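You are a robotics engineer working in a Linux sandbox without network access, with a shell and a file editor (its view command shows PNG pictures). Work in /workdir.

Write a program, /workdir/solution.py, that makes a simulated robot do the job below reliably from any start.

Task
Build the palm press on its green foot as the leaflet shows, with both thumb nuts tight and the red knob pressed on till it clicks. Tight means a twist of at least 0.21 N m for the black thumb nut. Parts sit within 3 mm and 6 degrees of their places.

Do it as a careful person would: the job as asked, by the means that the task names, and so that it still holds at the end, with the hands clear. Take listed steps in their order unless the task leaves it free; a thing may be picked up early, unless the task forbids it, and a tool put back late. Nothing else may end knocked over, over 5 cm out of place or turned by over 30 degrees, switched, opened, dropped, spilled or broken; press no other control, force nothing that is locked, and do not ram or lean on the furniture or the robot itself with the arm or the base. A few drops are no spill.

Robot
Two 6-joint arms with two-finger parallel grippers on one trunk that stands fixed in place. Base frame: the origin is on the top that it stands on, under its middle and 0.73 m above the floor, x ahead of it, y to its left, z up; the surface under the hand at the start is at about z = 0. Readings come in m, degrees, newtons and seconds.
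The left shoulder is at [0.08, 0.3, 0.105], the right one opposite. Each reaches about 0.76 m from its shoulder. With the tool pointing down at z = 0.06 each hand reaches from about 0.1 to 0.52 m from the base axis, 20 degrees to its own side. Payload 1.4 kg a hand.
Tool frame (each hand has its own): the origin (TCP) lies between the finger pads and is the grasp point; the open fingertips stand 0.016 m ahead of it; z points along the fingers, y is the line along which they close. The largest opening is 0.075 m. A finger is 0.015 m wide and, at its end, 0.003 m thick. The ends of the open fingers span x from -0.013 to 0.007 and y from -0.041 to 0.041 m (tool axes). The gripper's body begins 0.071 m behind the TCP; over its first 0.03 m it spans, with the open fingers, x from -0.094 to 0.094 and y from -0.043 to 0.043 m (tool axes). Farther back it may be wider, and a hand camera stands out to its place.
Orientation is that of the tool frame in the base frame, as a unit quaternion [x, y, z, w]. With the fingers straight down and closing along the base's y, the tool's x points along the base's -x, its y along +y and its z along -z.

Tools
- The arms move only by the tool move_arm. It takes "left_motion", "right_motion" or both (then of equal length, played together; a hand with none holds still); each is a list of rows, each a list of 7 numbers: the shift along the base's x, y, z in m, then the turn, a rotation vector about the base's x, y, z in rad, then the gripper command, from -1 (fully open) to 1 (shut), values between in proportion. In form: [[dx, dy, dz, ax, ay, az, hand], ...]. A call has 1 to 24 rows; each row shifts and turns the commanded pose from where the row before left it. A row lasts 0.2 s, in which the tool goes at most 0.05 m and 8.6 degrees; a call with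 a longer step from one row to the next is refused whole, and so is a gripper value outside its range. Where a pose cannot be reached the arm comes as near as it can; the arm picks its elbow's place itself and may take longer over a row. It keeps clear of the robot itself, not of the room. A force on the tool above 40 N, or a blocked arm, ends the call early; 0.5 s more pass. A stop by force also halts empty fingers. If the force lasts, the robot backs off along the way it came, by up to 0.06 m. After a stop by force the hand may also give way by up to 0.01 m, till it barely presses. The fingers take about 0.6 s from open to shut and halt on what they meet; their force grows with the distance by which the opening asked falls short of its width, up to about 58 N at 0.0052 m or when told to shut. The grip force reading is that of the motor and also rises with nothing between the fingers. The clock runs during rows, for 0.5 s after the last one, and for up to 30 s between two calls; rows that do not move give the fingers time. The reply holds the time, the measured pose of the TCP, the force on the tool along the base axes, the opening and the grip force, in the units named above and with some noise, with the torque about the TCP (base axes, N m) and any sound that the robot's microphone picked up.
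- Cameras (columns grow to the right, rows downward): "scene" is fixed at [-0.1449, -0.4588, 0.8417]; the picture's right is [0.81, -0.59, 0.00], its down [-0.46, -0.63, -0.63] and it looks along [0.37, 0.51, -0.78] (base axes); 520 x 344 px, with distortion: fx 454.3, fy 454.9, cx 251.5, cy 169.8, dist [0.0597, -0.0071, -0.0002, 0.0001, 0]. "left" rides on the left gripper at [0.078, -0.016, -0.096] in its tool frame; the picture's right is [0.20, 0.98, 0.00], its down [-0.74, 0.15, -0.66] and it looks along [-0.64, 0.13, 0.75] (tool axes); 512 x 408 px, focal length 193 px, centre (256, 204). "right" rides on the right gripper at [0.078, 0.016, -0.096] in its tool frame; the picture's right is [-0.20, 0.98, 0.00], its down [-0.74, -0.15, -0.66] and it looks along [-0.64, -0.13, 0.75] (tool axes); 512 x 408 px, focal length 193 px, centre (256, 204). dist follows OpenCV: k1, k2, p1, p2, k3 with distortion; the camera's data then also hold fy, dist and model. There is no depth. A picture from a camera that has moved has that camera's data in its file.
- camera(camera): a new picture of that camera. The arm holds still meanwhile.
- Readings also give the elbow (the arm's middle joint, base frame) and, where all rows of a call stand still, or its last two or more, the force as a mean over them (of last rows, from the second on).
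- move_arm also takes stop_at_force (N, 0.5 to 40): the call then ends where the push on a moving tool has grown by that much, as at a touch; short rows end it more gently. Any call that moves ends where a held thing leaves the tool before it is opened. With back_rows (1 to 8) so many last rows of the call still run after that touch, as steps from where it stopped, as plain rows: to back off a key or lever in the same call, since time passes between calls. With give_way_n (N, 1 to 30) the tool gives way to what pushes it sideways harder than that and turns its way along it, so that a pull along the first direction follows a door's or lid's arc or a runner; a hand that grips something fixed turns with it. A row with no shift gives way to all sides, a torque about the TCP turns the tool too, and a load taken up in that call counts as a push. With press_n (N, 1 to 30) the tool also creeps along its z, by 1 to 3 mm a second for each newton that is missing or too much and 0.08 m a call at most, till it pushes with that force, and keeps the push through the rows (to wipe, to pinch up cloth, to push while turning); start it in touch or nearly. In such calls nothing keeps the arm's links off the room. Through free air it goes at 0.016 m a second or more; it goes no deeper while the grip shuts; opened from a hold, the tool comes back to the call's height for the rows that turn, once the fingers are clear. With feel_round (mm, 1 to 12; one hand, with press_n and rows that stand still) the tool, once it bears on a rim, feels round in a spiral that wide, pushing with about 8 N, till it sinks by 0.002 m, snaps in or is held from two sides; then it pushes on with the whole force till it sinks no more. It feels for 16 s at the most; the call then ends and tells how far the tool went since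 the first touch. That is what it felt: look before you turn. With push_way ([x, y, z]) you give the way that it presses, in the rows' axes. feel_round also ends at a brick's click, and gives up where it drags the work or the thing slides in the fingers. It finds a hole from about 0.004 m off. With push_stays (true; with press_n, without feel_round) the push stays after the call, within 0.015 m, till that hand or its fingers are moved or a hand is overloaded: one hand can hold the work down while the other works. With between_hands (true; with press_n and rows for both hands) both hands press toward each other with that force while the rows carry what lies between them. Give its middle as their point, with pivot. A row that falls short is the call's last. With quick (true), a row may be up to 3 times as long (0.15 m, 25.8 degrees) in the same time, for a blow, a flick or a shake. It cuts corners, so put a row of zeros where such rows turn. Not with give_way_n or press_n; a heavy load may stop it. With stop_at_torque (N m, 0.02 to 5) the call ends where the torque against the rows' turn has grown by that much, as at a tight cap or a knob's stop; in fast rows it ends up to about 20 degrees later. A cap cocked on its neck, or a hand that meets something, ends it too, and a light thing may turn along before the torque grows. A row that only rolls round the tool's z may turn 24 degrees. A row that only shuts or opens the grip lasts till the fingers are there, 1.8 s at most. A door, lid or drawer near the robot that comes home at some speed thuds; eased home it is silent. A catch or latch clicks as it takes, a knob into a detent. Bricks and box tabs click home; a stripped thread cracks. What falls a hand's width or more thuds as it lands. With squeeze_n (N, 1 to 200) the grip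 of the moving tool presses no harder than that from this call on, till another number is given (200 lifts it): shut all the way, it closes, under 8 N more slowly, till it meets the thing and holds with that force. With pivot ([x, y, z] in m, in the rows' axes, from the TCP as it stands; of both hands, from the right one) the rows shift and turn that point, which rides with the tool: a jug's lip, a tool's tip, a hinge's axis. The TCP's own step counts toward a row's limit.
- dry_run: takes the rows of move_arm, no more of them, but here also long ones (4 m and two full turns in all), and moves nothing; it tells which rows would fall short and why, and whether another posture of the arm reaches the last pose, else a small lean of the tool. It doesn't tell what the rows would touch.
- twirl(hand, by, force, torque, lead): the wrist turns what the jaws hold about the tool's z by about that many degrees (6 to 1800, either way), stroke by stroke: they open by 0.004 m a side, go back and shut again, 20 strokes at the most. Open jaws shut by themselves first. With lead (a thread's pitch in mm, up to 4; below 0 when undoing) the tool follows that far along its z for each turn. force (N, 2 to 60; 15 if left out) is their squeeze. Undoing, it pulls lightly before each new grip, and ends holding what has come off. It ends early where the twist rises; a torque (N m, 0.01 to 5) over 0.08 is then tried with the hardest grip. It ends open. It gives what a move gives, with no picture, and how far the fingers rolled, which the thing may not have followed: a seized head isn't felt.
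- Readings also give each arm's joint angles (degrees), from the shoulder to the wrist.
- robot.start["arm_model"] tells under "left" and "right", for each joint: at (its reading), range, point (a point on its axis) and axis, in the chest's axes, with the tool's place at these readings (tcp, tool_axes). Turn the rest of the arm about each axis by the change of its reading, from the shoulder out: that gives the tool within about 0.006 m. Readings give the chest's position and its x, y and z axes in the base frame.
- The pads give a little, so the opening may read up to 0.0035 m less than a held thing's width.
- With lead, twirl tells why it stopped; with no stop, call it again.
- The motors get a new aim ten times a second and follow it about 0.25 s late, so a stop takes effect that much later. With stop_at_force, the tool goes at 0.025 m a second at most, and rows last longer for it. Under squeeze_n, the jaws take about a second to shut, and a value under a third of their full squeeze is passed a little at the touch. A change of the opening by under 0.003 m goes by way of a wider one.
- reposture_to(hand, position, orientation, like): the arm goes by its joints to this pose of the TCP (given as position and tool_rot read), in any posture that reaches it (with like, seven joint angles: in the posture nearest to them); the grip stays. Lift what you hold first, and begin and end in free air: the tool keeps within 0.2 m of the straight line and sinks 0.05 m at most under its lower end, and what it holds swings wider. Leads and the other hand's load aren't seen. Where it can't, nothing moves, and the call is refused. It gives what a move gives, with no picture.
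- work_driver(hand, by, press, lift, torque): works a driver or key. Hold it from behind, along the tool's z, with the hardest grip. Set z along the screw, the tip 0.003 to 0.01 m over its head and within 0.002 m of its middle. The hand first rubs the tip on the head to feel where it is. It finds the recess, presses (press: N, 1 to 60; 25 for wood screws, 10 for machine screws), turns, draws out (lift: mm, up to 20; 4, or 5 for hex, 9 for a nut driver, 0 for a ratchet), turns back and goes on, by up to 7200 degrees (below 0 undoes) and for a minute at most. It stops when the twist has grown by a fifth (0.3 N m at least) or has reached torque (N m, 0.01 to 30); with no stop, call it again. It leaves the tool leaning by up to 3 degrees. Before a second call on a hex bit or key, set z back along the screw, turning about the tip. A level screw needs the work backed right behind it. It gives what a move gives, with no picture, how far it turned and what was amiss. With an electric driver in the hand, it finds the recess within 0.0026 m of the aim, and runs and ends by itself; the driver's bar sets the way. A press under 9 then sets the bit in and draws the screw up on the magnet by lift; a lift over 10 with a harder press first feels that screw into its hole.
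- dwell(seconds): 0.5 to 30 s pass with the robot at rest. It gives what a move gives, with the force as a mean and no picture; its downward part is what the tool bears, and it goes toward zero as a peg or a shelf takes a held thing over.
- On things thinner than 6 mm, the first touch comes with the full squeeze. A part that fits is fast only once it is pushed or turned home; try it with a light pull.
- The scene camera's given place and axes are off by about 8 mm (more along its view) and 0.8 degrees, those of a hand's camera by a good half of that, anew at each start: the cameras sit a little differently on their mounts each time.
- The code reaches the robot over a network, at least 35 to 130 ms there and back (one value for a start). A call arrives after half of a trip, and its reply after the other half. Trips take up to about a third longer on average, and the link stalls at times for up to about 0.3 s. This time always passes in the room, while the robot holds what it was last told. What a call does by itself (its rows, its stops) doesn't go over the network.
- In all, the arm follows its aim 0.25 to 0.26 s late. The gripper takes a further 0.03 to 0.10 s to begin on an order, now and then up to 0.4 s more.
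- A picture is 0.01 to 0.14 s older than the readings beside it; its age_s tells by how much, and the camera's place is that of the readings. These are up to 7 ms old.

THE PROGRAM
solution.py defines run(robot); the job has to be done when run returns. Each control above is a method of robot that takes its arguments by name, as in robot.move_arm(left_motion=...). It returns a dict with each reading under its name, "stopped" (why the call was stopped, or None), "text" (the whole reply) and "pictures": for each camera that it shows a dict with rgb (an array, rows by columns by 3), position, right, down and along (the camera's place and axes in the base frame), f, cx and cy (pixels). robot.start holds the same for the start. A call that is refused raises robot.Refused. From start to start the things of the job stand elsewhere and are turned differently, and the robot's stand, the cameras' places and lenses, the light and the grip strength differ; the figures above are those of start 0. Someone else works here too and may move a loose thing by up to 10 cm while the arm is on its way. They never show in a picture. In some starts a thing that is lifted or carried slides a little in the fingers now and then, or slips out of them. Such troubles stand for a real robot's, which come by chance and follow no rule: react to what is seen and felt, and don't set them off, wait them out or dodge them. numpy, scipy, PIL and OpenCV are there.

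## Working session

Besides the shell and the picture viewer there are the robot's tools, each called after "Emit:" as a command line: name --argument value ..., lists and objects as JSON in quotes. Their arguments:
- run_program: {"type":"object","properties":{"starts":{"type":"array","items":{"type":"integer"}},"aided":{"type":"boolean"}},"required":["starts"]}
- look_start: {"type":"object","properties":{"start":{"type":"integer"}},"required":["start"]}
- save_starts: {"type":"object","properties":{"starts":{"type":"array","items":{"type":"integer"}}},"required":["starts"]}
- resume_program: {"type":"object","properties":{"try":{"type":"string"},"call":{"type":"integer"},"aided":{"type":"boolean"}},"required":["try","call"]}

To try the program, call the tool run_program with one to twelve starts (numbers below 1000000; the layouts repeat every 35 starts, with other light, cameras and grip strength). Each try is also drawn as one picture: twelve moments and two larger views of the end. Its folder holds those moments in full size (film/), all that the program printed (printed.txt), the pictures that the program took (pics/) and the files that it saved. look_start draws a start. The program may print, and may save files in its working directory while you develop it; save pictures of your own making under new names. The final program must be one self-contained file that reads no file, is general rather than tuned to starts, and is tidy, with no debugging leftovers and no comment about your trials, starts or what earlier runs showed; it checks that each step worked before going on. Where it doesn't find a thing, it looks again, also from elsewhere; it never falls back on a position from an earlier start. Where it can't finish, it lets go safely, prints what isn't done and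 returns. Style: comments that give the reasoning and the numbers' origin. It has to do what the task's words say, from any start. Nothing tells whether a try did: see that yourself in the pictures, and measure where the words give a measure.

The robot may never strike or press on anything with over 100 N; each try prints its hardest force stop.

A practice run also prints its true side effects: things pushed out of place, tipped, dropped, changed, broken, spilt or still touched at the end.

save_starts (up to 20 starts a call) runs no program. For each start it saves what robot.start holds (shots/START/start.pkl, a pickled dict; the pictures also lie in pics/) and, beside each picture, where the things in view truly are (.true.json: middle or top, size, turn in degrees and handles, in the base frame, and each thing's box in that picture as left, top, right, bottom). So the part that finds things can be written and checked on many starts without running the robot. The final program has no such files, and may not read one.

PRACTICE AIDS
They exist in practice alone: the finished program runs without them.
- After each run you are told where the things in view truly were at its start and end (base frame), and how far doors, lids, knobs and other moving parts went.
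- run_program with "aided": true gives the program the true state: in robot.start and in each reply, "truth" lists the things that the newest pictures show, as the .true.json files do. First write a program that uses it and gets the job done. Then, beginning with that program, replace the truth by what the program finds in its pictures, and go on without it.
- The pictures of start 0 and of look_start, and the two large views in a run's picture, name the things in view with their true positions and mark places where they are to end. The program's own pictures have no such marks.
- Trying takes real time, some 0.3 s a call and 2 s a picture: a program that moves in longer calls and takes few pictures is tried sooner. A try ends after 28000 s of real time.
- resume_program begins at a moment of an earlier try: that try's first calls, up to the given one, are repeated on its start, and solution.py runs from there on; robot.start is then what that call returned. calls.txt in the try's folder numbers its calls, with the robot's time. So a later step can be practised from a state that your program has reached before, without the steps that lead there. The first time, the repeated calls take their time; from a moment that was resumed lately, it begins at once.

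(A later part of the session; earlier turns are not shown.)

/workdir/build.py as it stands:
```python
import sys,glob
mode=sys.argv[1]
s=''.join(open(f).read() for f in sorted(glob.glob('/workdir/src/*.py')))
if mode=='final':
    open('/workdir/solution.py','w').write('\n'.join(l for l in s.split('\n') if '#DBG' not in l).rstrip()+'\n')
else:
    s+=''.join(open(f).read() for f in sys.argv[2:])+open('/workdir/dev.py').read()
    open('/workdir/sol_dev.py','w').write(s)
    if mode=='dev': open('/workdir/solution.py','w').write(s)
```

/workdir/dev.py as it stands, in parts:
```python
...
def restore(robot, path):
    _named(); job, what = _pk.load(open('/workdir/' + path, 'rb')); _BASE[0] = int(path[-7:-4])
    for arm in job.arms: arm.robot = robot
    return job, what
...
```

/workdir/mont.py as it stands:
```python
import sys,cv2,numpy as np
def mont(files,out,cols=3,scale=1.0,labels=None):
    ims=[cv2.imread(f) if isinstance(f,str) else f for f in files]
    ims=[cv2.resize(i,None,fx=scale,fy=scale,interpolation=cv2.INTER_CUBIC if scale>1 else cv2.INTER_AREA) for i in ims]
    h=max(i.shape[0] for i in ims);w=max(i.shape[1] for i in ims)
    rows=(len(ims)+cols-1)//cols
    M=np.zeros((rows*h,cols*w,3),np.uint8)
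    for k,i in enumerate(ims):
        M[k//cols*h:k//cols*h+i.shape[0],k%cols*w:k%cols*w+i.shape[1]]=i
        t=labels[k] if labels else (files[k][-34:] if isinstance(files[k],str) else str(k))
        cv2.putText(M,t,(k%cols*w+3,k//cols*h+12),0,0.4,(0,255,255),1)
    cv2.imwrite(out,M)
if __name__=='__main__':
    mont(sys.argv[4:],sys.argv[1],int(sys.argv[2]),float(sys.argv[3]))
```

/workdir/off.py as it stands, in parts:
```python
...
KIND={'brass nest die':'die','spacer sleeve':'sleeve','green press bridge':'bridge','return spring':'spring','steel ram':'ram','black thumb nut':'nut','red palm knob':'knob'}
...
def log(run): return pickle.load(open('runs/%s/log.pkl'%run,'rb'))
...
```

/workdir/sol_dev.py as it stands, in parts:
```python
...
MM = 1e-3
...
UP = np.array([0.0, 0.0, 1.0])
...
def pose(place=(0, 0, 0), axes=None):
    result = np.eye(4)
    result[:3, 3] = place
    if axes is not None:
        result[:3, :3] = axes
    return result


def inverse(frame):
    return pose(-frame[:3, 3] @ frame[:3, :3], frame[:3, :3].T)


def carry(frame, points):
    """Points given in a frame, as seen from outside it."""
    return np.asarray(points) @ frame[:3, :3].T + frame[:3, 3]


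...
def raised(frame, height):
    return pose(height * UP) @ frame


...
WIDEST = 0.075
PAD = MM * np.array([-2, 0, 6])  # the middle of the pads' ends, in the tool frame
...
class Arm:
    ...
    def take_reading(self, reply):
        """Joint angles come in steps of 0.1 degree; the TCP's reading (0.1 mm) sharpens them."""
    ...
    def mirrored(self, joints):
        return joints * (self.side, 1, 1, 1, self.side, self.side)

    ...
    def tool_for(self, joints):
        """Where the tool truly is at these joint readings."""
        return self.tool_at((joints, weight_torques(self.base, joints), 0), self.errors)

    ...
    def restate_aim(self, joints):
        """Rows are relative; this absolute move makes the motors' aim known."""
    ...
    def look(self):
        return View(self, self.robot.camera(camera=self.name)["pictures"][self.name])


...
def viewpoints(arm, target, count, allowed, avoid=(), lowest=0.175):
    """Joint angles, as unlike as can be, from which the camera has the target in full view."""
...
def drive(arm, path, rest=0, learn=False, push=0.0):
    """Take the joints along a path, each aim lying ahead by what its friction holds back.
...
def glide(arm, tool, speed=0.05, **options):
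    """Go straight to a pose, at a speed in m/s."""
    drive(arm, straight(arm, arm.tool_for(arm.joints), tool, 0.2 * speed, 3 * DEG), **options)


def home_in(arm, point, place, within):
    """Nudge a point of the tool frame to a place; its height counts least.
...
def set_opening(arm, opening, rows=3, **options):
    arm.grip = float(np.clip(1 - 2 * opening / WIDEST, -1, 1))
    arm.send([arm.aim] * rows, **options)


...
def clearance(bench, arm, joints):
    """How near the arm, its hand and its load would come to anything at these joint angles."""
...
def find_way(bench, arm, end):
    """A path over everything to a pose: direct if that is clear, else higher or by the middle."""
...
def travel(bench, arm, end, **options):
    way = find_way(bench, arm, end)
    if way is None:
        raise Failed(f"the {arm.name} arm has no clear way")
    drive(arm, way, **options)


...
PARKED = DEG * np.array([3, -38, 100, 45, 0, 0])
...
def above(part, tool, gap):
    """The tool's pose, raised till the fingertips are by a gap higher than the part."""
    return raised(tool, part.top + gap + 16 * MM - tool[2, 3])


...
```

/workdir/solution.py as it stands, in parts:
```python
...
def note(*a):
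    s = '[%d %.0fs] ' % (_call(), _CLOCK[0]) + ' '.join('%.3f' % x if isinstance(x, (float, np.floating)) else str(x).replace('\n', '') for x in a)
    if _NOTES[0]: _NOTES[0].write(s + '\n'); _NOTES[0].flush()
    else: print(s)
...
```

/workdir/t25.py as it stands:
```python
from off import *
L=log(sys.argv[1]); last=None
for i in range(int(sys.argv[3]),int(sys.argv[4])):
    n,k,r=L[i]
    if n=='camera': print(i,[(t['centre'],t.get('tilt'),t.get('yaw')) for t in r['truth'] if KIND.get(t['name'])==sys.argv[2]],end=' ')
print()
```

```bash
cd /workdir; ls runs/021_start6 | grep -v "^ck" | head -20; cat runs/021_start6/printed.txt | tail -8; tail -12 runs/021_start6/calls.txt | cut -c1-160; python3 t25.py 021_start6 knob 620 700; python3 t25.py 021_start6 ram 600 700;  python3 t25.py 021_start6 spring 600 700
```

```text
calls.txt
dbg
film
film.png
log.pkl
notes.txt
pics
printed.txt
solution.py
numpy/_core/_methods.py:144: RuntimeWarning: invalid value encountered in scalar divide
  ret = ret.dtype.type(ret / rcount)
solution.py:880: RuntimeWarning: Mean of empty slice.
  note('fingers', arm.name, support.mean(), step_between(arm.given_mount, mount) / ([MM] * 3 + [DEG] * 3))  #DBG
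right arm: stopped in row 8 (right hand): the held thing left the tool; the commanded pose is now the measured one
the bridge has slipped out of the fingers
the nut has slid in the fingers
The press is built, both nuts are tight and the knob has clicked.
655 1035.5 s camera
656 1036.7 s move_arm
657 1037.9 s move_arm
658 1039.7 s move_arm
659 1040.7 s move_arm
660 1041.6 s move_arm
661 1042.4 s move_arm
662 1043.8 s move_arm
663 1045.3 s move_arm
664 1045.4 s camera
665 1045.5 s dry_run
666 1048.9 s move_arm
621 [([0.26, -0.28, 0.016], 0, -120.0)] 626 [([0.259, -0.281, 0.047], 0, -120.0)] 629 [([0.28, 0.01, 0.19], 0, -31.0)] 631 [([0.281, 0.011, 0.18], 1, -31.0)] 655 [([0.281, 0.011, 0.181], 1, -31.0)] 664 [([0.28, 0.01, 0.162], 0, -31.0)] 604 [([0.281, 0.01, 0.191], 1, -160.0)] 613 [([0.28, 0.009, 0.106], 0, -160.0)] 621 [([0.28, 0.009, 0.106], 0, -160.0)] 626 [([0.28, 0.009, 0.106], 0, -160.0)] 629 [([0.28, 0.009, 0.106], 0, -160.0)] 631 [([0.28, 0.009, 0.106], 0, -160.0)] 655 [([0.28, 0.01, 0.106], 0, -160.0)] 664 [([0.28, 0.01, 0.106], 0, -160.0)] 604 [([0.281, 0.009, 0.116], 0, 29.0)] 613 [([0.28, 0.01, 0.116], 0, 29.0)] 621 [([0.28, 0.01, 0.116], 0, 29.0)] 626 [([0.28, 0.01, 0.116], 0, 29.0)] 629 [([0.28, 0.01, 0.116], 0, 29.0)] 631 [([0.28, 0.01, 0.116], 0, 29.0)] 655 [([0.28, 0.01, 0.116], 0, 29.0)] 664 [([0.28, 0.01, 0.116], 0, 29.0)] Traceback (most recent call last):
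  File "/workdir/t25.py", line 4, in <module>
    n,k,r=L[i]
          ~^^^
IndexError: list index out of range
Traceback (most recent call last):
  File "/workdir/t25.py", line 4, in <module>
    n,k,r=L[i]
          ~^^^
IndexError: list index out of range
Traceback (most recent call last):
  File "/workdir/t25.py", line 4, in <module>
    n,k,r=L[i]
          ~^^^
IndexError: list index out of range
```

```bash
cd /workdir; grep -c unhidden_edges solution.py; cat > e9.py <<'EOF'


def run(robot):
    for i in range(6):
        r = robot.camera(camera="scene")
        note([(t['name'][-6:], t['centre'], t.get('tilt'), t.get('turn')) for t in r['truth']])
        robot.dwell(seconds=1.0)
    note(r['truth'])
EOF
python3 build.py dev e9.py; ls runs/021_start6/film
```

```text
5
00_0s.png
01_41s.png
02_86s.png
03_128s.png
04_196s.png
05_270s.png
06_340s.png
07_467s.png
08_643s.png
09_798s.png
10_933s.png
11_1049s.png
```

Emit:
resume_program --try "021_start6" --call 666 --aided true

```text
start 6: the program ran to its end; ended at 1059 s after 12 calls; force stops 0; side effects: palm press does not stay where it was left; picture: runs/022_start6/film.png
truly, at the start (base frame, m): brass nest die middle [0.424, 0.183, 0.01], turned -109.0 degrees; spacer sleeve middle [0.217, -0.031, 0.038], turned -140.0 degrees; spacer sleeve middle [0.427, 0.049, 0.038], turned -7.0 degrees; green press bridge middle [0.264, -0.184, 0.012], turned 165.0 degrees; return spring middle [0.167, 0.079, 0.008], turned 49.0 degrees; steel ram middle [0.349, 0.135, 0.051], turned -139.0 degrees; black thumb nut middle [0.23, 0.217, 0.008], turned -117.0 degrees; black thumb nut middle [0.355, 0.199, 0.008], turned 28.0 degrees; red palm knob middle [0.26, -0.28, 0.016],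 turned -120.0 degrees; big plunger middle [0.387, 0.333, 0.016], turned -60.0 degrees; big plunger middle [0.349, 0.333, 0.016], turned -130.0 degrees; short steel spring coils middle [0.387, 0.377, 0.016], slid to 0.0 (shut 0.0, open 0.007); short steel spring middle [0.387, 0.377, 0.009], turned 90.0 degrees; big plunger middle [0.311, 0.333, 0.016], turned 160.0 degrees; ram holder middle [0.38, -0.205, 0.019], turned -90.0 degrees; short steel spring coils middle [0.349, 0.377, 0.016], slid to 0.0 (shut 0.0, open 0.007)
truly, at the end (base frame, m): brass nest die middle [0.28, 0.01, 0.02], turned -29.0 degrees; spacer sleeve middle [0.28, 0.059, 0.056], turned -142.0 degrees; spacer sleeve middle [0.28, -0.04, 0.056], turned 2.0 degrees; green press bridge middle [0.28, 0.01, 0.105], turned -90.0 degrees; return spring middle [0.28, 0.01, 0.116], turned 29.0 degrees; steel ram middle [0.28, 0.01, 0.106], turned -160.0 degrees; black thumb nut middle [0.28, -0.04, 0.116], turned 150.0 degrees; black thumb nut middle [0.28, 0.06, 0.116], turned -133.0 degrees; red palm knob middle [0.28, 0.01, 0.162], turned -31.0 degrees; big plunger middle [0.311, 0.333, 0.016], turned 160.0 degrees; big plunger middle [0.349, 0.333, 0.016], turned -130.0 degrees; big plunger middle [0.273, 0.333, 0.016], turned 90.0 degrees; short steel spring coils middle [0.311, 0.377, 0.016], slid to 0.0 (shut 0.0, open 0.007); ram holder middle [0.38, -0.205, 0.019], turned -90.0 degrees; short steel spring coils middle [0.349, 0.377, 0.016], slid to 0.0 (shut 0.0, open 0.007); big plunger middle [0.387, 0.333, 0.016], turned -60.0 degrees
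truly, parts that move: short steel spring coils slides from 0 (shut) to 7 (open) mm: 0 at the start, 0 to 0 on the way, 0 at the end; return spring coils slides from 0 (shut) to 14 (open) mm: 0 at the start, 0 to 2.8 on the way, 1.5 at the end
```

```bash
cd /workdir; cut -c1-520 runs/022_start6/notes.txt | head -3; tail -2 runs/022_start6/notes.txt | head -1 | python3 -c "
import sys,re
s=sys.stdin.read()
for t in eval(s[s.index('[{'):]):
    if 'plunger' not in t['name'] and 'short' not in t['name']: print(t)"
```

```text
[1 0s] [('st die', [0.28, 0.01, 0.02], 0, None), ('sleeve', [0.28, 0.059, 0.056], 0, None), ('sleeve', [0.28, -0.04, 0.056], 0, None), ('bridge', [0.28, 0.01, 0.105], 0, None), ('spring', [0.28, 0.01, 0.116], 0, None), ('el ram', [0.28, 0.01, 0.106], 0, None), ('mb nut', [0.28, -0.04, 0.116], 0, None), ('mb nut', [0.28, 0.06, 0.116], 0, None), ('m knob', [0.28, 0.01, 0.162], 0, None), ('lunger', [0.311, 0.333, 0.016], 0, None), ('lunger', [0.349, 0.333, 0.016], 0, None), ('lunger', [0.273, 0.333, 0.016], 0, None), 
[3 1050s] [('st die', [0.28, 0.01, 0.02], 0, None), ('sleeve', [0.28, 0.059, 0.056], 0, None), ('sleeve', [0.28, -0.04, 0.056], 0, None), ('bridge', [0.28, 0.01, 0.105], 0, None), ('spring', [0.28, 0.01, 0.116], 0, None), ('el ram', [0.28, 0.01, 0.106], 0, None), ('mb nut', [0.28, -0.04, 0.116], 0, None), ('mb nut', [0.28, 0.06, 0.116], 0, None), ('m knob', [0.28, 0.01, 0.162], 0, None), ('lunger', [0.311, 0.333, 0.016], 0, None), ('lunger', [0.349, 0.333, 0.016], 0, None), ('lunger', [0.273, 0.333, 0.016], 0, None
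[5 1052s] [('st die', [0.28, 0.01, 0.02], 0, None), ('sleeve', [0.28, 0.059, 0.056], 0, None), ('sleeve', [0.28, -0.04, 0.056], 0, None), ('bridge', [0.28, 0.01, 0.105], 0, None), ('spring', [0.28, 0.01, 0.116], 0, None), ('el ram', [0.28, 0.01, 0.106], 0, None), ('mb nut', [0.28, -0.04, 0.116], 0, None), ('mb nut', [0.28, 0.06, 0.116], 0, None), ('m knob', [0.28, 0.01, 0.162], 0, None), ('lunger', [0.311, 0.333, 0.016], 0, None), ('lunger', [0.349, 0.333, 0.016], 0, None), ('lunger', [0.273, 0.333, 0.016], 0, None
{'name': 'brass nest die', 'centre': [0.28, 0.01, 0.02], 'size': [0.026, 0.026, 0.02], 'yaw': -29.0, 'tilt': 0, 'foot_top_z': [0.01, 0.03]}
{'name': 'spacer sleeve', 'centre': [0.28, 0.059, 0.056], 'size': [0.022, 0.022, 0.075], 'yaw': -142.0, 'tilt': 0, 'foot_top_z': [0.018, 0.093]}
{'name': 'spacer sleeve', 'centre': [0.28, -0.04, 0.056], 'size': [0.022, 0.022, 0.075], 'yaw': 2.0, 'tilt': 0, 'foot_top_z': [0.018, 0.093]}
{'name': 'green press bridge', 'centre': [0.28, 0.01, 0.105], 'size': [0.136, 0.036, 0.024], 'yaw': -90.0, 'tilt': 0, 'foot_top_z': [0.093, 0.117]}
{'name': 'return spring', 'centre': [0.28, 0.01, 0.116], 'size': [0.024, 0.023, 0.015], 'yaw': 29.0, 'tilt': 0, 'foot_top_z': [0.109, 0.124]}
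{'name': 'steel ram', 'centre': [0.28, 0.01, 0.106], 'size': [0.028, 0.028, 0.101], 'yaw': -160.0, 'tilt': 0, 'foot_top_z': [0.055, 0.156]}
{'name': 'black thumb nut', 'centre': [0.28, -0.04, 0.116], 'size': [0.03, 0.03, 0.015], 'yaw': 150.0, 'tilt': 0, 'foot_top_z': [0.109, 0.124]}
{'name': 'black thumb nut', 'centre': [0.28, 0.06, 0.116], 'size': [0.03, 0.03, 0.015], 'yaw': -133.0, 'tilt': 0, 'foot_top_z': [0.109, 0.124]}
{'name': 'red palm knob', 'centre': [0.28, 0.01, 0.162], 'size': [0.042, 0.042, 0.032], 'yaw': -31.0, 'tilt': 0, 'foot_top_z': [0.146, 0.178]}
{'name': 'ram holder', 'centre': [0.38, -0.205, 0.019], 'size': [0.054, 0.06, 0.038], 'yaw': -90.0, 'tilt': 0, 'foot_top_z': [0.0, 0.038]}
```

View /workdir/runs/022_start6/film.png

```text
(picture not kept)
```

```bash
cd /workdir; cat > e9.py <<'EOF'


def run(robot):
    robot.dwell(seconds=1.0)
EOF
python3 build.py dev e9.py; cat > t29.py <<'EOF'
from off import *
for run in sys.argv[1:]:
    L=log(run); last={}
    for n,k,r in L:
        if n=='camera':
            for t in r['truth']:
                if t['name'] in KIND and t['centre'][2]>0.015: last[KIND[t['name']]]=t
    print(run,[(k,last[k]['foot_top_z'],last[k]['tilt']) for k in ('spring','ram','knob') if k in last])
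EOF
python3 t29.py 021_start{5,6,9,14,16,20,22,23,33}; grep turned runs/021_start6/notes.txt | awk '{print}' | cut -c1-220 | sed -n '9,11p;19,24p'
```

```text
021_start5 [('spring', [0.109, 0.124], 0), ('ram', [0.056, 0.157], 0), ('knob', [0.146, 0.178], 0)]
021_start6 [('spring', [0.108, 0.123], 0), ('ram', [0.055, 0.156], 0), ('knob', [0.146, 0.178], 0)]
021_start9 [('spring', [0.109, 0.124], 0), ('ram', [0.056, 0.157], 0), ('knob', [0.146, 0.178], 0)]
021_start14 [('spring', [0.109, 0.124], 0), ('ram', [0.056, 0.157], 0), ('knob', [0.146, 0.178], 0)]
021_start16 [('spring', [0.109, 0.124], 0), ('ram', [0.056, 0.157], 0), ('knob', [0.146, 0.178], 0)]
021_start20 [('spring', [0.109, 0.124], 0), ('ram', [0.056, 0.157], 0), ('knob', [0.146, 0.178], 0)]
021_start22 [('spring', [0.109, 0.124], 0), ('ram', [0.056, 0.157], 0), ('knob', [0.146, 0.178], 0)]
021_start23 [('spring', [0.109, 0.124], 0), ('ram', [0.055, 0.156], 0), ('knob', [0.146, 0.178], 0)]
021_start33 [('spring', [0.109, 0.124], 0), ('ram', [0.056, 0.157], 0), ('knob', [0.146, 0.178], 0)]
[353 570s] turned 5.625 [0.05, 0.06] 29.000 14.900 [-0.066 -1.047  1.709]
[370 596s] turned 6.104 [0.06, 0.06, 0.11, 0.07, 0.1, 0.05, 0.06, 0.05, 0.07, 0.14, 0.24, 0.43] 28.500 59.200 [ 2.285 -0.464  3.289]
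[435 680s] turned 0.604 [0.11, 0.03] 28.800 14.800 [0.129 0.188 0.519]
[491 828s] turned 5.438 [0.09, 0.06] 28.800 13.800 [1.337 0.922 1.727]
[511 856s] turned 6.042 [0.05, 0.05, 0.07, 0.05, 0.05, 0.04, 0.08, 0.05, 0.1, 0.04, 0.08, 0.05, 0.04, 0.11, 0.1] 28.000 60.500 [ 0.659 -0.185  1.371]
[519 871s] turned 6.125 [0.25, 0.37, 0.43] 28.500 60.000 [0.14  0.086 0.691]
```

Emit:
resume_program --try "021_start6" --call 615

```text
start 6: the program ran to its end; ended at 989 s after 1 calls; force stops 0; side effects: none; picture: runs/023_start6/film.png
truly, at the start (base frame, m): brass nest die middle [0.424, 0.183, 0.01], turned -109.0 degrees; spacer sleeve middle [0.217, -0.031, 0.038], turned -140.0 degrees; spacer sleeve middle [0.427, 0.049, 0.038], turned -7.0 degrees; green press bridge middle [0.264, -0.184, 0.012], turned 165.0 degrees; return spring middle [0.167, 0.079, 0.008], turned 49.0 degrees; steel ram middle [0.349, 0.135, 0.051], turned -139.0 degrees; black thumb nut middle [0.23, 0.217, 0.008], turned -117.0 degrees; black thumb nut middle [0.355, 0.199, 0.008], turned 28.0 degrees; red palm knob middle [0.26, -0.28, 0.016], turned -120.0 degrees; big plunger middle [0.387, 0.333, 0.016], turned -60.0 degrees; big plunger middle [0.349, 0.333, 0.016], turned -130.0 degrees; short steel spring coils middle [0.387, 0.377, 0.016], slid to 0.0 (shut 0.0, open 0.007); short steel spring middle [0.387, 0.377, 0.009], turned 90.0 degrees; big plunger middle [0.311, 0.333, 0.016], turned 160.0 degrees; ram holder middle [0.38, -0.205, 0.019], turned -90.0 degrees; short steel spring coils middle [0.349, 0.377, 0.016], slid to 0.0 (shut 0.0, open 0.007)
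truly, at the end (base frame, m): brass nest die middle [0.28, 0.01, 0.02], turned -29.0 degrees; spacer sleeve middle [0.28, 0.059, 0.056], turned -142.0 degrees; spacer sleeve middle [0.28, -0.04, 0.056], turned 2.0 degrees; green press bridge middle [0.28, 0.01, 0.105], turned -90.0 degrees; return spring middle [0.28, 0.01, 0.116], turned 29.0 degrees; steel ram middle [0.28, 0.009, 0.106], turned -160.0 degrees; black thumb nut middle [0.28, -0.04, 0.116], turned 150.0 degrees; black thumb nut middle [0.28, 0.06, 0.116], turned -133.0 degrees; red palm knob middle [0.26, -0.28, 0.016], turned -120.0 degrees; big plunger middle [0.311, 0.333, 0.016], turned 160.0 degrees; big plunger middle [0.273, 0.333, 0.016], turned 90.0 degrees; big plunger middle [0.349, 0.333, 0.016], turned -130.0 degrees; ram holder middle [0.38, -0.205, 0.019], turned -90.0 degrees; short steel spring coils middle [0.311, 0.377, 0.016], slid to 0.0 (shut 0.0, open 0.007); short steel spring coils middle [0.349, 0.377, 0.016], slid to 0.0 (shut 0.0, open 0.007); big plunger middle [0.387, 0.333, 0.016], turned -60.0 degrees
truly, parts that move: short steel spring coils slides from 0 (shut) to 7 (open) mm: 0 at the start, 0 to 0 on the way, 0 at the end; return spring coils slides from 0 (shut) to 14 (open) mm: 0 at the start, 0 to 1.1 on the way, 1 at the end
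```

```bash
cd /workdir; cat > e9.py <<'EOF'


def run(robot):
    for i in range(16):
        r = robot.camera(camera="scene")
        note([(t['name'][-6:], t['centre'], t.get('foot_top_z'), t['size'][2], t.get('yaw'), t.get('tilt')) for t in r['truth'] if t['name'][:6] in ('return', 'steel ', 'red pa')])
        robot.move_arm(left_motion=[[0,0,0,0,0,0,-1]] * (1 + i % 3))
EOF
python3 build.py dev e9.py
```

```text
(no output)
```

Emit:
resume_program --try "021_start6" --call 666 --aided true

```text
start 6: the program ran to its end; ended at 1049 s after 1 calls; force stops 0; side effects: none; picture: runs/024_start6/film.png
truly, at the start (base frame, m): brass nest die middle [0.424, 0.183, 0.01], turned -109.0 degrees; spacer sleeve middle [0.217, -0.031, 0.038], turned -140.0 degrees; spacer sleeve middle [0.427, 0.049, 0.038], turned -7.0 degrees; green press bridge middle [0.264, -0.184, 0.012], turned 165.0 degrees; return spring middle [0.167, 0.079, 0.008], turned 49.0 degrees; steel ram middle [0.349, 0.135, 0.051], turned -139.0 degrees; black thumb nut middle [0.23, 0.217, 0.008], turned -117.0 degrees; black thumb nut middle [0.355, 0.199, 0.008], turned 28.0 degrees; red palm knob middle [0.26, -0.28, 0.016], turned -120.0 degrees; big plunger middle [0.387, 0.333, 0.016], turned -60.0 degrees; big plunger middle [0.349, 0.333, 0.016], turned -130.0 degrees; short steel spring coils middle [0.387, 0.377, 0.016], slid to 0.0 (shut 0.0, open 0.007); short steel spring middle [0.387, 0.377, 0.009], turned 90.0 degrees; big plunger middle [0.311, 0.333, 0.016], turned 160.0 degrees; ram holder middle [0.38, -0.205, 0.019], turned -90.0 degrees; short steel spring coils middle [0.349, 0.377, 0.016], slid to 0.0 (shut 0.0, open 0.007)
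truly, at the end (base frame, m): brass nest die middle [0.28, 0.01, 0.02], turned -29.0 degrees; spacer sleeve middle [0.28, 0.059, 0.056], turned -142.0 degrees; spacer sleeve middle [0.28, -0.04, 0.056], turned 2.0 degrees; green press bridge middle [0.28, 0.01, 0.105], turned -90.0 degrees; return spring middle [0.28, 0.01, 0.116], turned 29.0 degrees; steel ram middle [0.28, 0.01, 0.106], turned -160.0 degrees; black thumb nut middle [0.28, -0.04, 0.116], turned 150.0 degrees; black thumb nut middle [0.28, 0.06, 0.116], turned -133.0 degrees; red palm knob middle [0.28, 0.01, 0.162], turned -31.0 degrees; big plunger middle [0.311, 0.333, 0.016], turned 160.0 degrees; big plunger middle [0.349, 0.333, 0.016], turned -130.0 degrees; big plunger middle [0.273, 0.333, 0.016], turned 90.0 degrees; big plunger middle [0.387, 0.333, 0.016], turned -60.0 degrees; ram holder middle [0.38, -0.205, 0.019], turned -90.0 degrees; spring and plunger holder middle [0.33, 0.355, 0.006], turned -90.0 degrees; set of cord locks leaflet middle [0.544, 0.55, 0.133], turned -90.0 degrees
truly, parts that move: short steel spring coils slides from 0 (shut) to 7 (open) mm: 0 at the start, 0 to 0 on the way, 0 at the end; return spring coils slides from 0 (shut) to 14 (open) mm: 1.4 at the start, 1.1 to 1.4 on the way, 1.1 at the end
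Traceback (most recent call last):
  File "solution.py", line 2109, in run
    try: _run(_Rec(robot))
         ~~~~^^^^^^^^^^^^^
  File "solution.py", line 2053, in run
    note([(t['name'][-6:], t['centre'], t.get('foot_top_z'), t['size'][2], t.get('yaw'), t.get('tilt')) for t in r['truth'] if t['name'][:6] in ('return', 'steel ', 'red pa')])
                                                             ~^^^^^^^^
KeyError: 'size'
```

```bash
cd /workdir; cut -d']' -f2- runs/024_start6/notes.txt | sort | uniq -c | cut -c1-330
```

```text
      1  END real 7.401 cpu 0.348
      1  Traceback (most recent call last): |   File "solution.py", line 2109, in run |     try: _run(_Rec(robot)) |          ~~~~^^^^^^^^^^^^^ |   File "solution.py", line 2053, in run |     note([(t['name'][-6:], t['centre'], t.get('foot_top_z'), t['size'][2], t.get('yaw'), t.get('tilt')) for t in r['truth'] if t['name'][:6] i
```

```bash
cd /workdir; cat > e9.py <<'EOF'


def run(robot):
    for i in range(20):
        r = robot.camera(camera="scene")
        note([[v for k, v in t.items() if k not in ('box', 'handles')] for t in r['truth'] if t['name'][:6] in ('return', 'steel ', 'red pa')])
        robot.move_arm(left_motion=[[0,0,0,0,0,0,-1]] * (1 + i % 3))
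EOF
python3 build.py dev e9.py
```

```text
(no output)
```

Emit:
resume_program --try "021_start6" --call 666 --aided true

```text
start 6: the program ran to its end; ended at 1070 s after 40 calls; force stops 0; side effects: none; picture: runs/025_start6/film.png
truly, at the start (base frame, m): brass nest die middle [0.424, 0.183, 0.01], turned -109.0 degrees; spacer sleeve middle [0.217, -0.031, 0.038], turned -140.0 degrees; spacer sleeve middle [0.427, 0.049, 0.038], turned -7.0 degrees; green press bridge middle [0.264, -0.184, 0.012], turned 165.0 degrees; return spring middle [0.167, 0.079, 0.008], turned 49.0 degrees; steel ram middle [0.349, 0.135, 0.051], turned -139.0 degrees; black thumb nut middle [0.23, 0.217, 0.008], turned -117.0 degrees; black thumb nut middle [0.355, 0.199, 0.008], turned 28.0 degrees; red palm knob middle [0.26, -0.28, 0.016], turned -120.0 degrees; big plunger middle [0.387, 0.333, 0.016], turned -60.0 degrees; big plunger middle [0.349, 0.333, 0.016], turned -130.0 degrees; short steel spring coils middle [0.387, 0.377, 0.016], slid to 0.0 (shut 0.0, open 0.007); short steel spring middle [0.387, 0.377, 0.009], turned 90.0 degrees; big plunger middle [0.311, 0.333, 0.016], turned 160.0 degrees; ram holder middle [0.38, -0.205, 0.019], turned -90.0 degrees; short steel spring coils middle [0.349, 0.377, 0.016], slid to 0.0 (shut 0.0, open 0.007)
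truly, at the end (base frame, m): brass nest die middle [0.28, 0.01, 0.02], turned -29.0 degrees; spacer sleeve middle [0.28, 0.059, 0.056], turned -142.0 degrees; spacer sleeve middle [0.28, -0.04, 0.056], turned 2.0 degrees; green press bridge middle [0.28, 0.01, 0.105], turned -90.0 degrees; return spring middle [0.28, 0.01, 0.116], turned 29.0 degrees; steel ram middle [0.28, 0.01, 0.106], turned -160.0 degrees; black thumb nut middle [0.28, -0.04, 0.116], turned 150.0 degrees; black thumb nut middle [0.28, 0.06, 0.116], turned -133.0 degrees; red palm knob middle [0.28, 0.01, 0.162], turned -31.0 degrees; big plunger middle [0.311, 0.333, 0.016], turned 160.0 degrees; big plunger middle [0.349, 0.333, 0.016], turned -130.0 degrees; big plunger middle [0.273, 0.333, 0.016], turned 90.0 degrees; ram holder middle [0.38, -0.205, 0.019], turned -90.0 degrees; big plunger middle [0.387, 0.333, 0.016], turned -60.0 degrees; spring and plunger holder middle [0.33, 0.355, 0.006], turned -90.0 degrees; set of cord locks leaflet middle [0.544, 0.55, 0.133], turned -90.0 degrees
truly, parts that move: short steel spring coils slides from 0 (shut) to 7 (open) mm: 0 at the start, 0 to 0 on the way, 0 at the end; return spring coils slides from 0 (shut) to 14 (open) mm: 1.4 at the start, 0.8 to 1.5 on the way, 1.2 at the end
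```

```bash
cd /workdir; cut -d']' -f2- runs/025_start6/notes.txt | sed 's/0\.0\?/./g; s/ //g' | sort | uniq -c | cut -c1-330
```

```text
      1 ENDreal73.262cpu.513
      3 [['returnspring',[.28,.1,.116],[.24,.23,.15],29.0,0,[.108,.123]],['steelram',[.28,.1,.106],[.28,.28,.101],-16.,0,[.55,.156]],['redpalmknob',[.28,.1,.162],[.42,.42,.32],-31.0,0,[.146,.178]],['returnspringcoils',[.28,.1,.13],'slides',[.,.,-1.0],.008,[.,.14]]]
      2 [['returnspring',[.28,.1,.116],[.24,.23,.15],29.0,0,[.108,.123]],['steelram',[.28,.1,.106],[.28,.28,.101],-16.,0,[.55,.156]],['redpalmknob',[.28,.1,.162],[.42,.42,.32],-31.0,0,[.146,.178]],['returnspringcoils',[.28,.1,.13],'slides',[.,.,-1.0],.009,[.,.14]]]
      2 [['returnspring',[.28,.1,.116],[.24,.23,.15],29.0,0,[.108,.123]],['steelram',[.28,.1,.106],[.28,.28,.101],-16.,0,[.55,.156]],['redpalmknob',[.28,.1,.162],[.42,.42,.32],-31.0,0,[.146,.178]],['returnspringcoils',[.28,.1,.13],'slides',[.,.,-1.0],.01,[.,.14]]]
      3 [['returnspring',[.28,.1,.116],[.24,.23,.15],29.0,0,[.109,.124]],['steelram',[.28,.1,.106],[.28,.28,.101],-16.,0,[.55,.156]],['redpalmknob',[.28,.1,.162],[.42,.42,.32],-31.0,0,[.146,.178]],['returnspringcoils',[.28,.1,.13],'slides',[.,.,-1.0],.01,[.,.14]]]
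      2 [['returnspring',[.28,.1,.116],[.24,.23,.15],29.0,0,[.109,.124]],['steelram',[.28,.1,.106],[.28,.28,.101],-16.,0,[.55,.156]],['redpalmknob',[.28,.1,.162],[.42,.42,.32],-31.0,0,[.146,.178]],['returnspringcoils',[.28,.1,.13],'slides',[.,.,-1.0],.011,[.,.14]]]
      2 [['returnspring',[.28,.1,.116],[.24,.23,.15],29.0,0,[.109,.124]],['steelram',[.28,.1,.106],[.28,.28,.101],-16.,0,[.55,.156]],['redpalmknob',[.28,.1,.162],[.42,.42,.32],-31.0,0,[.146,.178]],['returnspringcoils',[.28,.1,.13],'slides',[.,.,-1.0],.012,[.,.14]]]
      2 [['returnspring',[.28,.1,.116],[.24,.23,.15],29.0,0,[.109,.124]],['steelram',[.28,.1,.106],[.28,.28,.101],-16.,0,[.55,.156]],['redpalmknob',[.28,.1,.162],[.42,.42,.32],-31.0,0,[.146,.178]],['returnspringcoils',[.28,.1,.13],'slides',[.,.,-1.0],.013,[.,.14]]]
      4 [['returnspring',[.28,.1,.116],[.24,.23,.15],29.0,0,[.109,.124]],['steelram',[.28,.1,.106],[.28,.28,.101],-16.,0,[.55,.156]],['redpalmknob',[.28,.1,.162],[.42,.42,.32],-31.0,0,[.146,.178]],['returnspringcoils',[.28,.1,.13],'slides',[.,.,-1.0],.015,[.,.14]]]
```

```bash
cd /workdir; cat > t29.py <<'EOF'
from off import *
for run in sys.argv[1:]:
    run=run.replace('runs/','')
    try: L=log(run)
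    except Exception: continue
    last={}; sl=[]
    for n,k,r in L:
        if n=='camera' and r.get('truth'):
            for t in r['truth']:
                if t['name'] in KIND: last[KIND[t['name']]]=t
            for t in r['truth']:
                if t['name']=='return spring coils' and 'ram' in last and abs(last['ram']['centre'][2]-.106)<.002 and last['spring']['centre'][2]>.1:
                    v=[x for x in t.values() if isinstance(x,float)][0]; sl.append(round(v*1e4))
    if sl: print(run,sl,[(last[k]['yaw'],last[k]['centre'][:2]) for k in ('spring','ram','knob') if k in last], last['bridge']['yaw'])
EOF
export OMP_NUM_THREADS=1; python3 t29.py runs/014_start{0,4} runs/019_start{10,12,21,27} runs/021_start{5,6,9,14,16,20,22,23,33}
```

```text
014_start0 [10, 10, 10, 10, 12] [(99.0, [0.279, -0.041]), (-84.0, [0.28, -0.04]), (115.0, [0.28, -0.04])] 90.0
014_start4 [10, 10, 10, 10, 12] [(180.0, [0.28, 0.009]), (29.0, [0.28, 0.01]), (-166.0, [0.28, 0.01])] 90.0
019_start10 [10, 10, 10, 10, 12] [(-155.0, [0.279, 0.06]), (-93.0, [0.28, 0.061]), (-131.0, [0.28, 0.061])] -90.0
019_start12 [12, 10, 10, 10, 12] [(-101.0, [0.279, -0.04]), (-161.0, [0.28, -0.04]), (75.0, [0.28, -0.04])] -90.0
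019_start21 [10, 10, 10, 10, 12] [(173.0, [0.279, -0.041]), (-117.0, [0.28, -0.041]), (-14.0, [0.28, -0.041])] 90.0
019_start27 [10, 10, 10, 10, 10, 10, 10, 10, 12] [(-108.0, [0.279, 0.16]), (-90.0, [0.28, 0.16]), (-173.0, [0.28, 0.16])] -90.0
021_start5 [10, 10, 10, 10, 10, 10, 10, 10, 12] [(-89.0, [0.229, 0.06]), (62.0, [0.23, 0.06]), (67.0, [0.23, 0.06])] -90.0
021_start6 [10, 10, 10, 10, 10, 10, 9] [(29.0, [0.28, 0.01]), (-160.0, [0.28, 0.01]), (-31.0, [0.28, 0.01])] -90.0
021_start9 [7, 10, 7, 9, 10, 12] [(57.0, [0.23, 0.061]), (-41.0, [0.23, 0.06]), (114.0, [0.23, 0.06])] -90.0
021_start14 [10, 10, 10, 10, 10, 10, 10, 10, 10, 10, 9, 9, 9, 9, 9, 9, 9, 10, 9, 9, 9, 9, 9, 9, 12] [(106.0, [0.28, 0.06]), (-115.0, [0.28, 0.059]), (-72.0, [0.28, 0.059])] 90.0
021_start16 [10, 10, 10, 10, 10, 12] [(138.0, [0.23, 0.01]), (-102.0, [0.229, 0.01]), (-68.0, [0.229, 0.01])] 90.0
021_start20 [10, 10, 10, 10, 10, 12] [(148.0, [0.279, 0.06]), (-94.0, [0.28, 0.061]), (-171.0, [0.28, 0.061])] -90.0
021_start22 [7, 8, 9, 10, 10, 10, 10, 10, 10, 10, 10, 10, 10, 8, 12] [(131.0, [0.281, 0.109]), (31.0, [0.28, 0.11]), (-42.0, [0.28, 0.11])] -90.0
021_start23 [10, 10, 10, 10, 10, 10] [(-89.0, [0.229, -0.29]), (-136.0, [0.23, -0.29]), (63.0, [0.23, -0.29])] -90.0
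021_start33 [10, 10, 10, 10, 10, 10, 10, 10, 12] [(99.0, [0.279, -0.041]), (-18.0, [0.28, -0.04]), (44.0, [0.28, -0.04])] -90.0
```

```bash
cd /workdir; ls runs/021_start6/ck*; cat > e9.py <<'EOF'


def sample_spring(robot, what):
    out = []
    for i in range(4):
        r = robot.camera(camera="scene")
        out += [round(1e4 * [x for x in t.values() if isinstance(x, float)][0]) for t in r['truth'] if t['name'] == 'return spring coils']
        robot.dwell(seconds=0.5 + 0.013 * i)
    note('SPRING', what, out, [(t['centre'], t['yaw']) for t in r['truth'] if t['name'] in ('return spring', 'red palm knob')])


def run(robot):
    job, what = restore(robot, 'runs/021_start6/ck630.pkl')
    seat = what[2]
    arm = job.arm
    for a in job.arms: a.take_reading(robot.start)
    knob, in_hand = arm.held, arm.in_hand
    knob.frame, arm.grasp = seat, None
    arm.grip = -0.4
    arm.restate_aim(arm.mirrored(PARKED))
    sample_spring(robot, 'start')
    tool = seat @ inverse(in_hand)
    set_opening(arm, 0.056)
    travel(job.bench, arm, above(knob, tool, 0.02), rest=2)
    for depth in (-1, -4, -1, 2, -8, -1, 5, -4):
        glide(arm, raised(tool, -MM), rest=2)
        home_in(arm, PAD, carry(raised(tool, -MM), PAD), 0.7 * MM)
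        set_opening(arm, 0, 4)
        glide(arm, raised(tool, depth * MM), 0.02, rest=1)
        drive(arm, [arm.joints])
        set_opening(arm, 0.056)
        glide(arm, above(knob, arm.goal, 0.06), rest=1)
        sample_spring(robot, depth)
EOF
python3 build.py dev e9.py
```

```text
runs/021_start6/ck092.pkl
runs/021_start6/ck108.pkl
runs/021_start6/ck129.pkl
runs/021_start6/ck148.pkl
runs/021_start6/ck160.pkl
runs/021_start6/ck177.pkl
runs/021_start6/ck192.pkl
runs/021_start6/ck211.pkl
runs/021_start6/ck240.pkl
runs/021_start6/ck253.pkl
runs/021_start6/ck271.pkl
runs/021_start6/ck287.pkl
runs/021_start6/ck374.pkl
runs/021_start6/ck391.pkl
runs/021_start6/ck420.pkl
runs/021_start6/ck428.pkl
runs/021_start6/ck523.pkl
runs/021_start6/ck542.pkl
runs/021_start6/ck551.pkl
runs/021_start6/ck570.pkl
runs/021_start6/ck613.pkl
runs/021_start6/ck630.pkl
```

Emit:
resume_program --try "021_start6" --call 666 --aided true

```text
start 6: the program ran to its end; ended at 1193 s after 141 calls; force stops 0; side effects: none; picture: runs/026_start6/film.png
truly, at the start (base frame, m): brass nest die middle [0.424, 0.183, 0.01], turned -109.0 degrees; spacer sleeve middle [0.217, -0.031, 0.038], turned -140.0 degrees; spacer sleeve middle [0.427, 0.049, 0.038], turned -7.0 degrees; green press bridge middle [0.264, -0.184, 0.012], turned 165.0 degrees; return spring middle [0.167, 0.079, 0.008], turned 49.0 degrees; steel ram middle [0.349, 0.135, 0.051], turned -139.0 degrees; black thumb nut middle [0.23, 0.217, 0.008], turned -117.0 degrees; black thumb nut middle [0.355, 0.199, 0.008], turned 28.0 degrees; red palm knob middle [0.26, -0.28, 0.016], turned -120.0 degrees; big plunger middle [0.387, 0.333, 0.016], turned -60.0 degrees; big plunger middle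 [0.349, 0.333, 0.016], turned -130.0 degrees; short steel spring coils middle [0.387, 0.377, 0.016], slid to 0.0 (shut 0.0, open 0.007); short steel spring middle [0.387, 0.377, 0.009], turned 90.0 degrees; big plunger middle [0.311, 0.333, 0.016], turned 160.0 degrees; ram holder middle [0.38, -0.205, 0.019], turned -90.0 degrees; short steel spring coils middle [0.349, 0.377, 0.016], slid to 0.0 (shut 0.0, open 0.007)
truly, at the end (base frame, m): brass nest die middle [0.28, 0.01, 0.02], turned -29.0 degrees; spacer sleeve middle [0.28, 0.059, 0.056], turned -142.0 degrees; spacer sleeve middle [0.28, -0.04, 0.056], turned 2.0 degrees; green press bridge middle [0.28, 0.01, 0.105], turned -90.0 degrees; return spring middle [0.28, 0.01, 0.116], turned 30.0 degrees; steel ram middle [0.279, 0.009, 0.106], turned -159.0 degrees; black thumb nut middle [0.28, -0.04, 0.116], turned 150.0 degrees; black thumb nut middle [0.28, 0.06, 0.116], turned -133.0 degrees; red palm knob middle [0.279, 0.009, 0.162], turned -30.0 degrees; return spring coils middle [0.28, 0.01, 0.13], slid to 0.0012 (shut 0.0, open 0.014); palm press leaflet middle [0.565, -0.045, 0.133], turned -92.0 degrees; ram holder middle [0.38, -0.205, 0.019], turned -90.0 degrees; big plunger middle [0.311, 0.333, 0.016], turned 160.0 degrees; big plunger middle [0.349, 0.333, 0.016], turned -130.0 degrees; big plunger middle [0.273, 0.333, 0.016], turned 90.0 degrees; big plunger middle [0.387, 0.333, 0.016], turned -60.0 degrees
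truly, parts that move: short steel spring coils slides from 0 (shut) to 7 (open) mm: 0 at the start, 0 to 0 on the way, 0 at the end; return spring coils slides from 0 (shut) to 14 (open) mm: 1.4 at the start, 0 to 2.8 on the way, 1.2 at the end
```

```bash
cd /workdir; grep "SPRING\|Trace" runs/026_start6/notes.txt | cut -c1-330
```

```text
[639 1054s] SPRING start [13, 13, 10, 10] [([0.28, 0.01, 0.116], 29.0), ([0.28, 0.01, 0.162], -31.0)]
[657 1074s] SPRING -1 [15, 15, 15, 8] [([0.28, 0.01, 0.116], 29.0), ([0.28, 0.01, 0.162], -31.0)]
[675 1093s] SPRING -4 [8, 15, 8, 8] [([0.28, 0.01, 0.116], 29.0), ([0.28, 0.01, 0.162], -31.0)]
[689 1107s] SPRING -1 [12, 12, 12, 12] [([0.28, 0.01, 0.116], 29.0), ([0.28, 0.01, 0.162], -31.0)]
[707 1126s] SPRING 2 [15, 15, 10, 11] [([0.281, 0.01, 0.116], 29.0), ([0.28, 0.009, 0.162], -31.0)]
[724 1144s] SPRING -8 [12, 12, 12, 12] [([0.28, 0.01, 0.116], 29.0), ([0.28, 0.009, 0.162], -31.0)]
[739 1160s] SPRING -1 [12, 12, 12, 12] [([0.28, 0.01, 0.116], 29.0), ([0.28, 0.009, 0.162], -31.0)]
[754 1175s] SPRING 5 [12, 12, 12, 12] [([0.28, 0.01, 0.116], 30.0), ([0.279, 0.009, 0.162], -30.0)]
[771 1193s] SPRING -4 [12, 12, 12, 12] [([0.28, 0.01, 0.116], 30.0), ([0.279, 0.009, 0.162], -30.0)]
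```

```bash
cd /workdir; python3 - <<'EOF'
s=open('e9.py').read()
s=s.replace("for i in range(4):","for i in range(3):")
s=s[:s.index("    for depth in")]+'''    rng = np.random.default_rng(1)
    for dx, dy in [(3, 0), (0, 0), (-1, 0), (0, 3), (0, 0), (0, -3), (0, 0), (-3, 0), (1, 0), (0, 0), (2, 2), (-1, 0), (0, 0), (2, -2), (-1, 0), (0, 0), (0, 3), (0, 0), (0, -3), (0, 0)]:
        glide(arm, raised(tool, -MM), rest=2)
        home_in(arm, PAD, carry(raised(tool, -MM), PAD), 0.5 * MM)
        set_opening(arm, 0, 4)
        before = arm.tool
        glide(arm, pose([dx * MM, dy * MM, -3 * MM]) @ tool, 0.02, rest=1)
        moved = (arm.tool - before)[:3, 3] / MM
        drive(arm, [arm.joints])
        set_opening(arm, 0.056)
        glide(arm, above(knob, arm.goal, 0.05), 0.1)
        sample_spring(robot, (dx, dy, moved.round(1).tolist()))
'''
open('e9.py','w').write(s)
EOF
python3 build.py dev e9.py
```

```text
(no output)
```

Emit:
resume_program --try "021_start6" --call 666 --aided true

```text
start 6: the program ran to its end; ended at 1369 s after 310 calls; force stops 0; side effects: none; picture: runs/027_start6/film.png
truly, at the start (base frame, m): brass nest die middle [0.424, 0.183, 0.01], turned -109.0 degrees; spacer sleeve middle [0.217, -0.031, 0.038], turned -140.0 degrees; spacer sleeve middle [0.427, 0.049, 0.038], turned -7.0 degrees; green press bridge middle [0.264, -0.184, 0.012], turned 165.0 degrees; return spring middle [0.167, 0.079, 0.008], turned 49.0 degrees; steel ram middle [0.349, 0.135, 0.051], turned -139.0 degrees; black thumb nut middle [0.23, 0.217, 0.008], turned -117.0 degrees; black thumb nut middle [0.355, 0.199, 0.008], turned 28.0 degrees; red palm knob middle [0.26, -0.28, 0.016], turned -120.0 degrees; big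 plunger middle [0.387, 0.333, 0.016], turned -60.0 degrees; big plunger middle [0.349, 0.333, 0.016], turned -130.0 degrees; short steel spring coils middle [0.387, 0.377, 0.016], slid to 0.0 (shut 0.0, open 0.007); short steel spring middle [0.387, 0.377, 0.009], turned 90.0 degrees; big plunger middle [0.311, 0.333, 0.016], turned 160.0 degrees; ram holder middle [0.38, -0.205, 0.019], turned -90.0 degrees; short steel spring coils middle [0.349, 0.377, 0.016], slid to 0.0 (shut 0.0, open 0.007)
truly, at the end (base frame, m): brass nest die middle [0.28, 0.01, 0.02], turned -29.0 degrees; spacer sleeve middle [0.28, 0.059, 0.056], turned -142.0 degrees; spacer sleeve middle [0.28, -0.04, 0.056], turned 2.0 degrees; green press bridge middle [0.28, 0.01, 0.105], turned -90.0 degrees; return spring middle [0.281, 0.009, 0.116], turned 36.0 degrees; steel ram middle [0.279, 0.009, 0.106], turned -156.0 degrees; black thumb nut middle [0.28, -0.04, 0.116], turned 150.0 degrees; black thumb nut middle [0.28, 0.06, 0.116], turned -133.0 degrees; red palm knob middle [0.279, 0.009, 0.162], turned -27.0 degrees; return spring coils middle [0.281, 0.009, 0.13], slid to 0.0015 (shut 0.0, open 0.014); palm press leaflet middle [0.565, -0.045, 0.133], turned -92.0 degrees; ram holder middle [0.38, -0.205, 0.019], turned -90.0 degrees; big plunger middle [0.311, 0.333, 0.016], turned 160.0 degrees; big plunger middle [0.349, 0.333, 0.016], turned -130.0 degrees; big plunger middle [0.273, 0.333, 0.016], turned 90.0 degrees; big plunger middle [0.387, 0.333, 0.016], turned -60.0 degrees
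truly, parts that move: short steel spring coils slides from 0 (shut) to 7 (open) mm: 0 at the start, 0 to 0 on the way, 0 at the end; return spring coils slides from 0 (shut) to 14 (open) mm: 1.4 at the start, 0.7 to 3.5 on the way, 1.5 at the end
```

```bash
cd /workdir; grep "SPRING\|Trace" runs/027_start6/notes.txt | cut -d' ' -f4- | cut -c1-200
```

```text
start [9, 13, 10] [([0.28, 0.01, 0.116], 29.0), ([0.28, 0.01, 0.162], -31.0)]
(3, 0, [-0.4, 0.7, -0.8]) [8, 15, 8] [([0.28, 0.01, 0.116], 29.0), ([0.28, 0.01, 0.162], -31.0)]
(0, 0, [-0.1, -0.6, 0.4]) [12, 12, 12] [([0.281, 0.01, 0.116], 29.0), ([0.28, 0.01, 0.162], -31.0)]
(-1, 0, [-0.5, -0.2, 0.8]) [13, 13, 10] [([0.281, 0.01, 0.116], 29.0), ([0.28, 0.01, 0.162], -31.0)]
(0, 3, [-0.9, 1.0, 0.1]) [13, 10, 10] [([0.281, 0.01, 0.116], 29.0), ([0.28, 0.01, 0.162], -31.0)]
(0, 0, [0.2, -0.9, 1.1]) [12, 12, 12] [([0.281, 0.01, 0.116], 29.0), ([0.28, 0.01, 0.162], -31.0)]
(0, -3, [-0.3, -0.4, -0.2]) [12, 12, 12] [([0.281, 0.01, 0.116], 29.0), ([0.279, 0.01, 0.162], -31.0)]
(0, 0, [0.3, -0.1, -1.7]) [15, 8, 8] [([0.281, 0.01, 0.116], 30.0), ([0.28, 0.01, 0.162], -31.0)]
(-3, 0, [-0.9, 0.1, 0.6]) [12, 12, 12] [([0.281, 0.01, 0.116], 30.0), ([0.279, 0.009, 0.162], -31.0)]
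(1, 0, [-0.2, 0.4, -1.6]) [12, 12, 12] [([0.281, 0.01, 0.116], 30.0), ([0.279, 0.01, 0.162], -31.0)]
(0, 0, [-0.0, -0.3, 0.5]) [12, 12, 12] [([0.281, 0.01, 0.116], 30.0), ([0.279, 0.01, 0.162], -31.0)]
(2, 2, [0.8, 0.8, -1.7]) [15, 11, 11] [([0.281, 0.01, 0.116], 30.0), ([0.28, 0.01, 0.162], -31.0)]
(-1, 0, [0.0, 0.0, -1.7]) [12, 12, 12] [([0.28, 0.009, 0.116], 31.0), ([0.279, 0.01, 0.162], -30.0)]
(0, 0, [0.7, -0.1, -0.7]) [12, 12, 12] [([0.28, 0.009, 0.116], 31.0), ([0.28, 0.009, 0.162], -31.0)]
(2, -2, [0.8, -0.5, -1.9]) [12, 12, 12] [([0.28, 0.009, 0.116], 31.0), ([0.28, 0.01, 0.162], -30.0)]
(-1, 0, [0.4, -0.7, 0.6]) [12, 12, 12] [([0.28, 0.009, 0.116], 32.0), ([0.28, 0.01, 0.162], -30.0)]
(0, 0, [-0.7, 1.0, -2.0]) [12, 12, 12] [([0.28, 0.009, 0.116], 32.0), ([0.28, 0.01, 0.162], -30.0)]
(0, 3, [0.7, 0.4, -1.0]) [12, 12, 12] [([0.28, 0.009, 0.116], 32.0), ([0.28, 0.01, 0.162], -30.0)]
(0, 0, [0.0, 0.3, -0.2]) [10, 12, 12] [([0.28, 0.009, 0.116], 34.0), ([0.28, 0.01, 0.162], -29.0)]
(0, -3, [-0.7, -0.3, 0.5]) [12, 12, 12] [([0.28, 0.009, 0.116], 34.0), ([0.279, 0.009, 0.162], -29.0)]
(0, 0, [-0.3, 0.3, -1.0]) [11, 11, 15] [([0.281, 0.009, 0.116], 36.0), ([0.28, 0.009, 0.162], -27.0)]
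```

```bash
cd /workdir; python3 - <<'EOF'
s=open('e9.py').read()
s=s[:s.index("    rng =")]+'''    spring = next(p for p in job.bench.parts if p.kind == 'spring')
    def burst():
        for i in range(4):
            arm.look(); robot.dwell(seconds=0.5)
        note('SPRING burst', arm.tool[:3, 3], [[x for x in t.values() if isinstance(x, float)][0] for t in robot.truth if t['name'] == 'return spring coils'])
    burst()
    def allowed(arm, joints):
        return clearance(job.bench, arm, joints) > 0.02
    for joints in viewpoints(arm, spring.place + 0.008 * UP, 4, allowed, lowest=0.12):
        set_opening(arm, WIDEST, 1)
        way = find_way(job.bench, arm, arm.tool_for(joints))
        if way:
            drive(arm, way, rest=2); burst()
'''
open('e9.py','w').write(s)
EOF
python3 build.py dev e9.py
```

```text
(no output)
```

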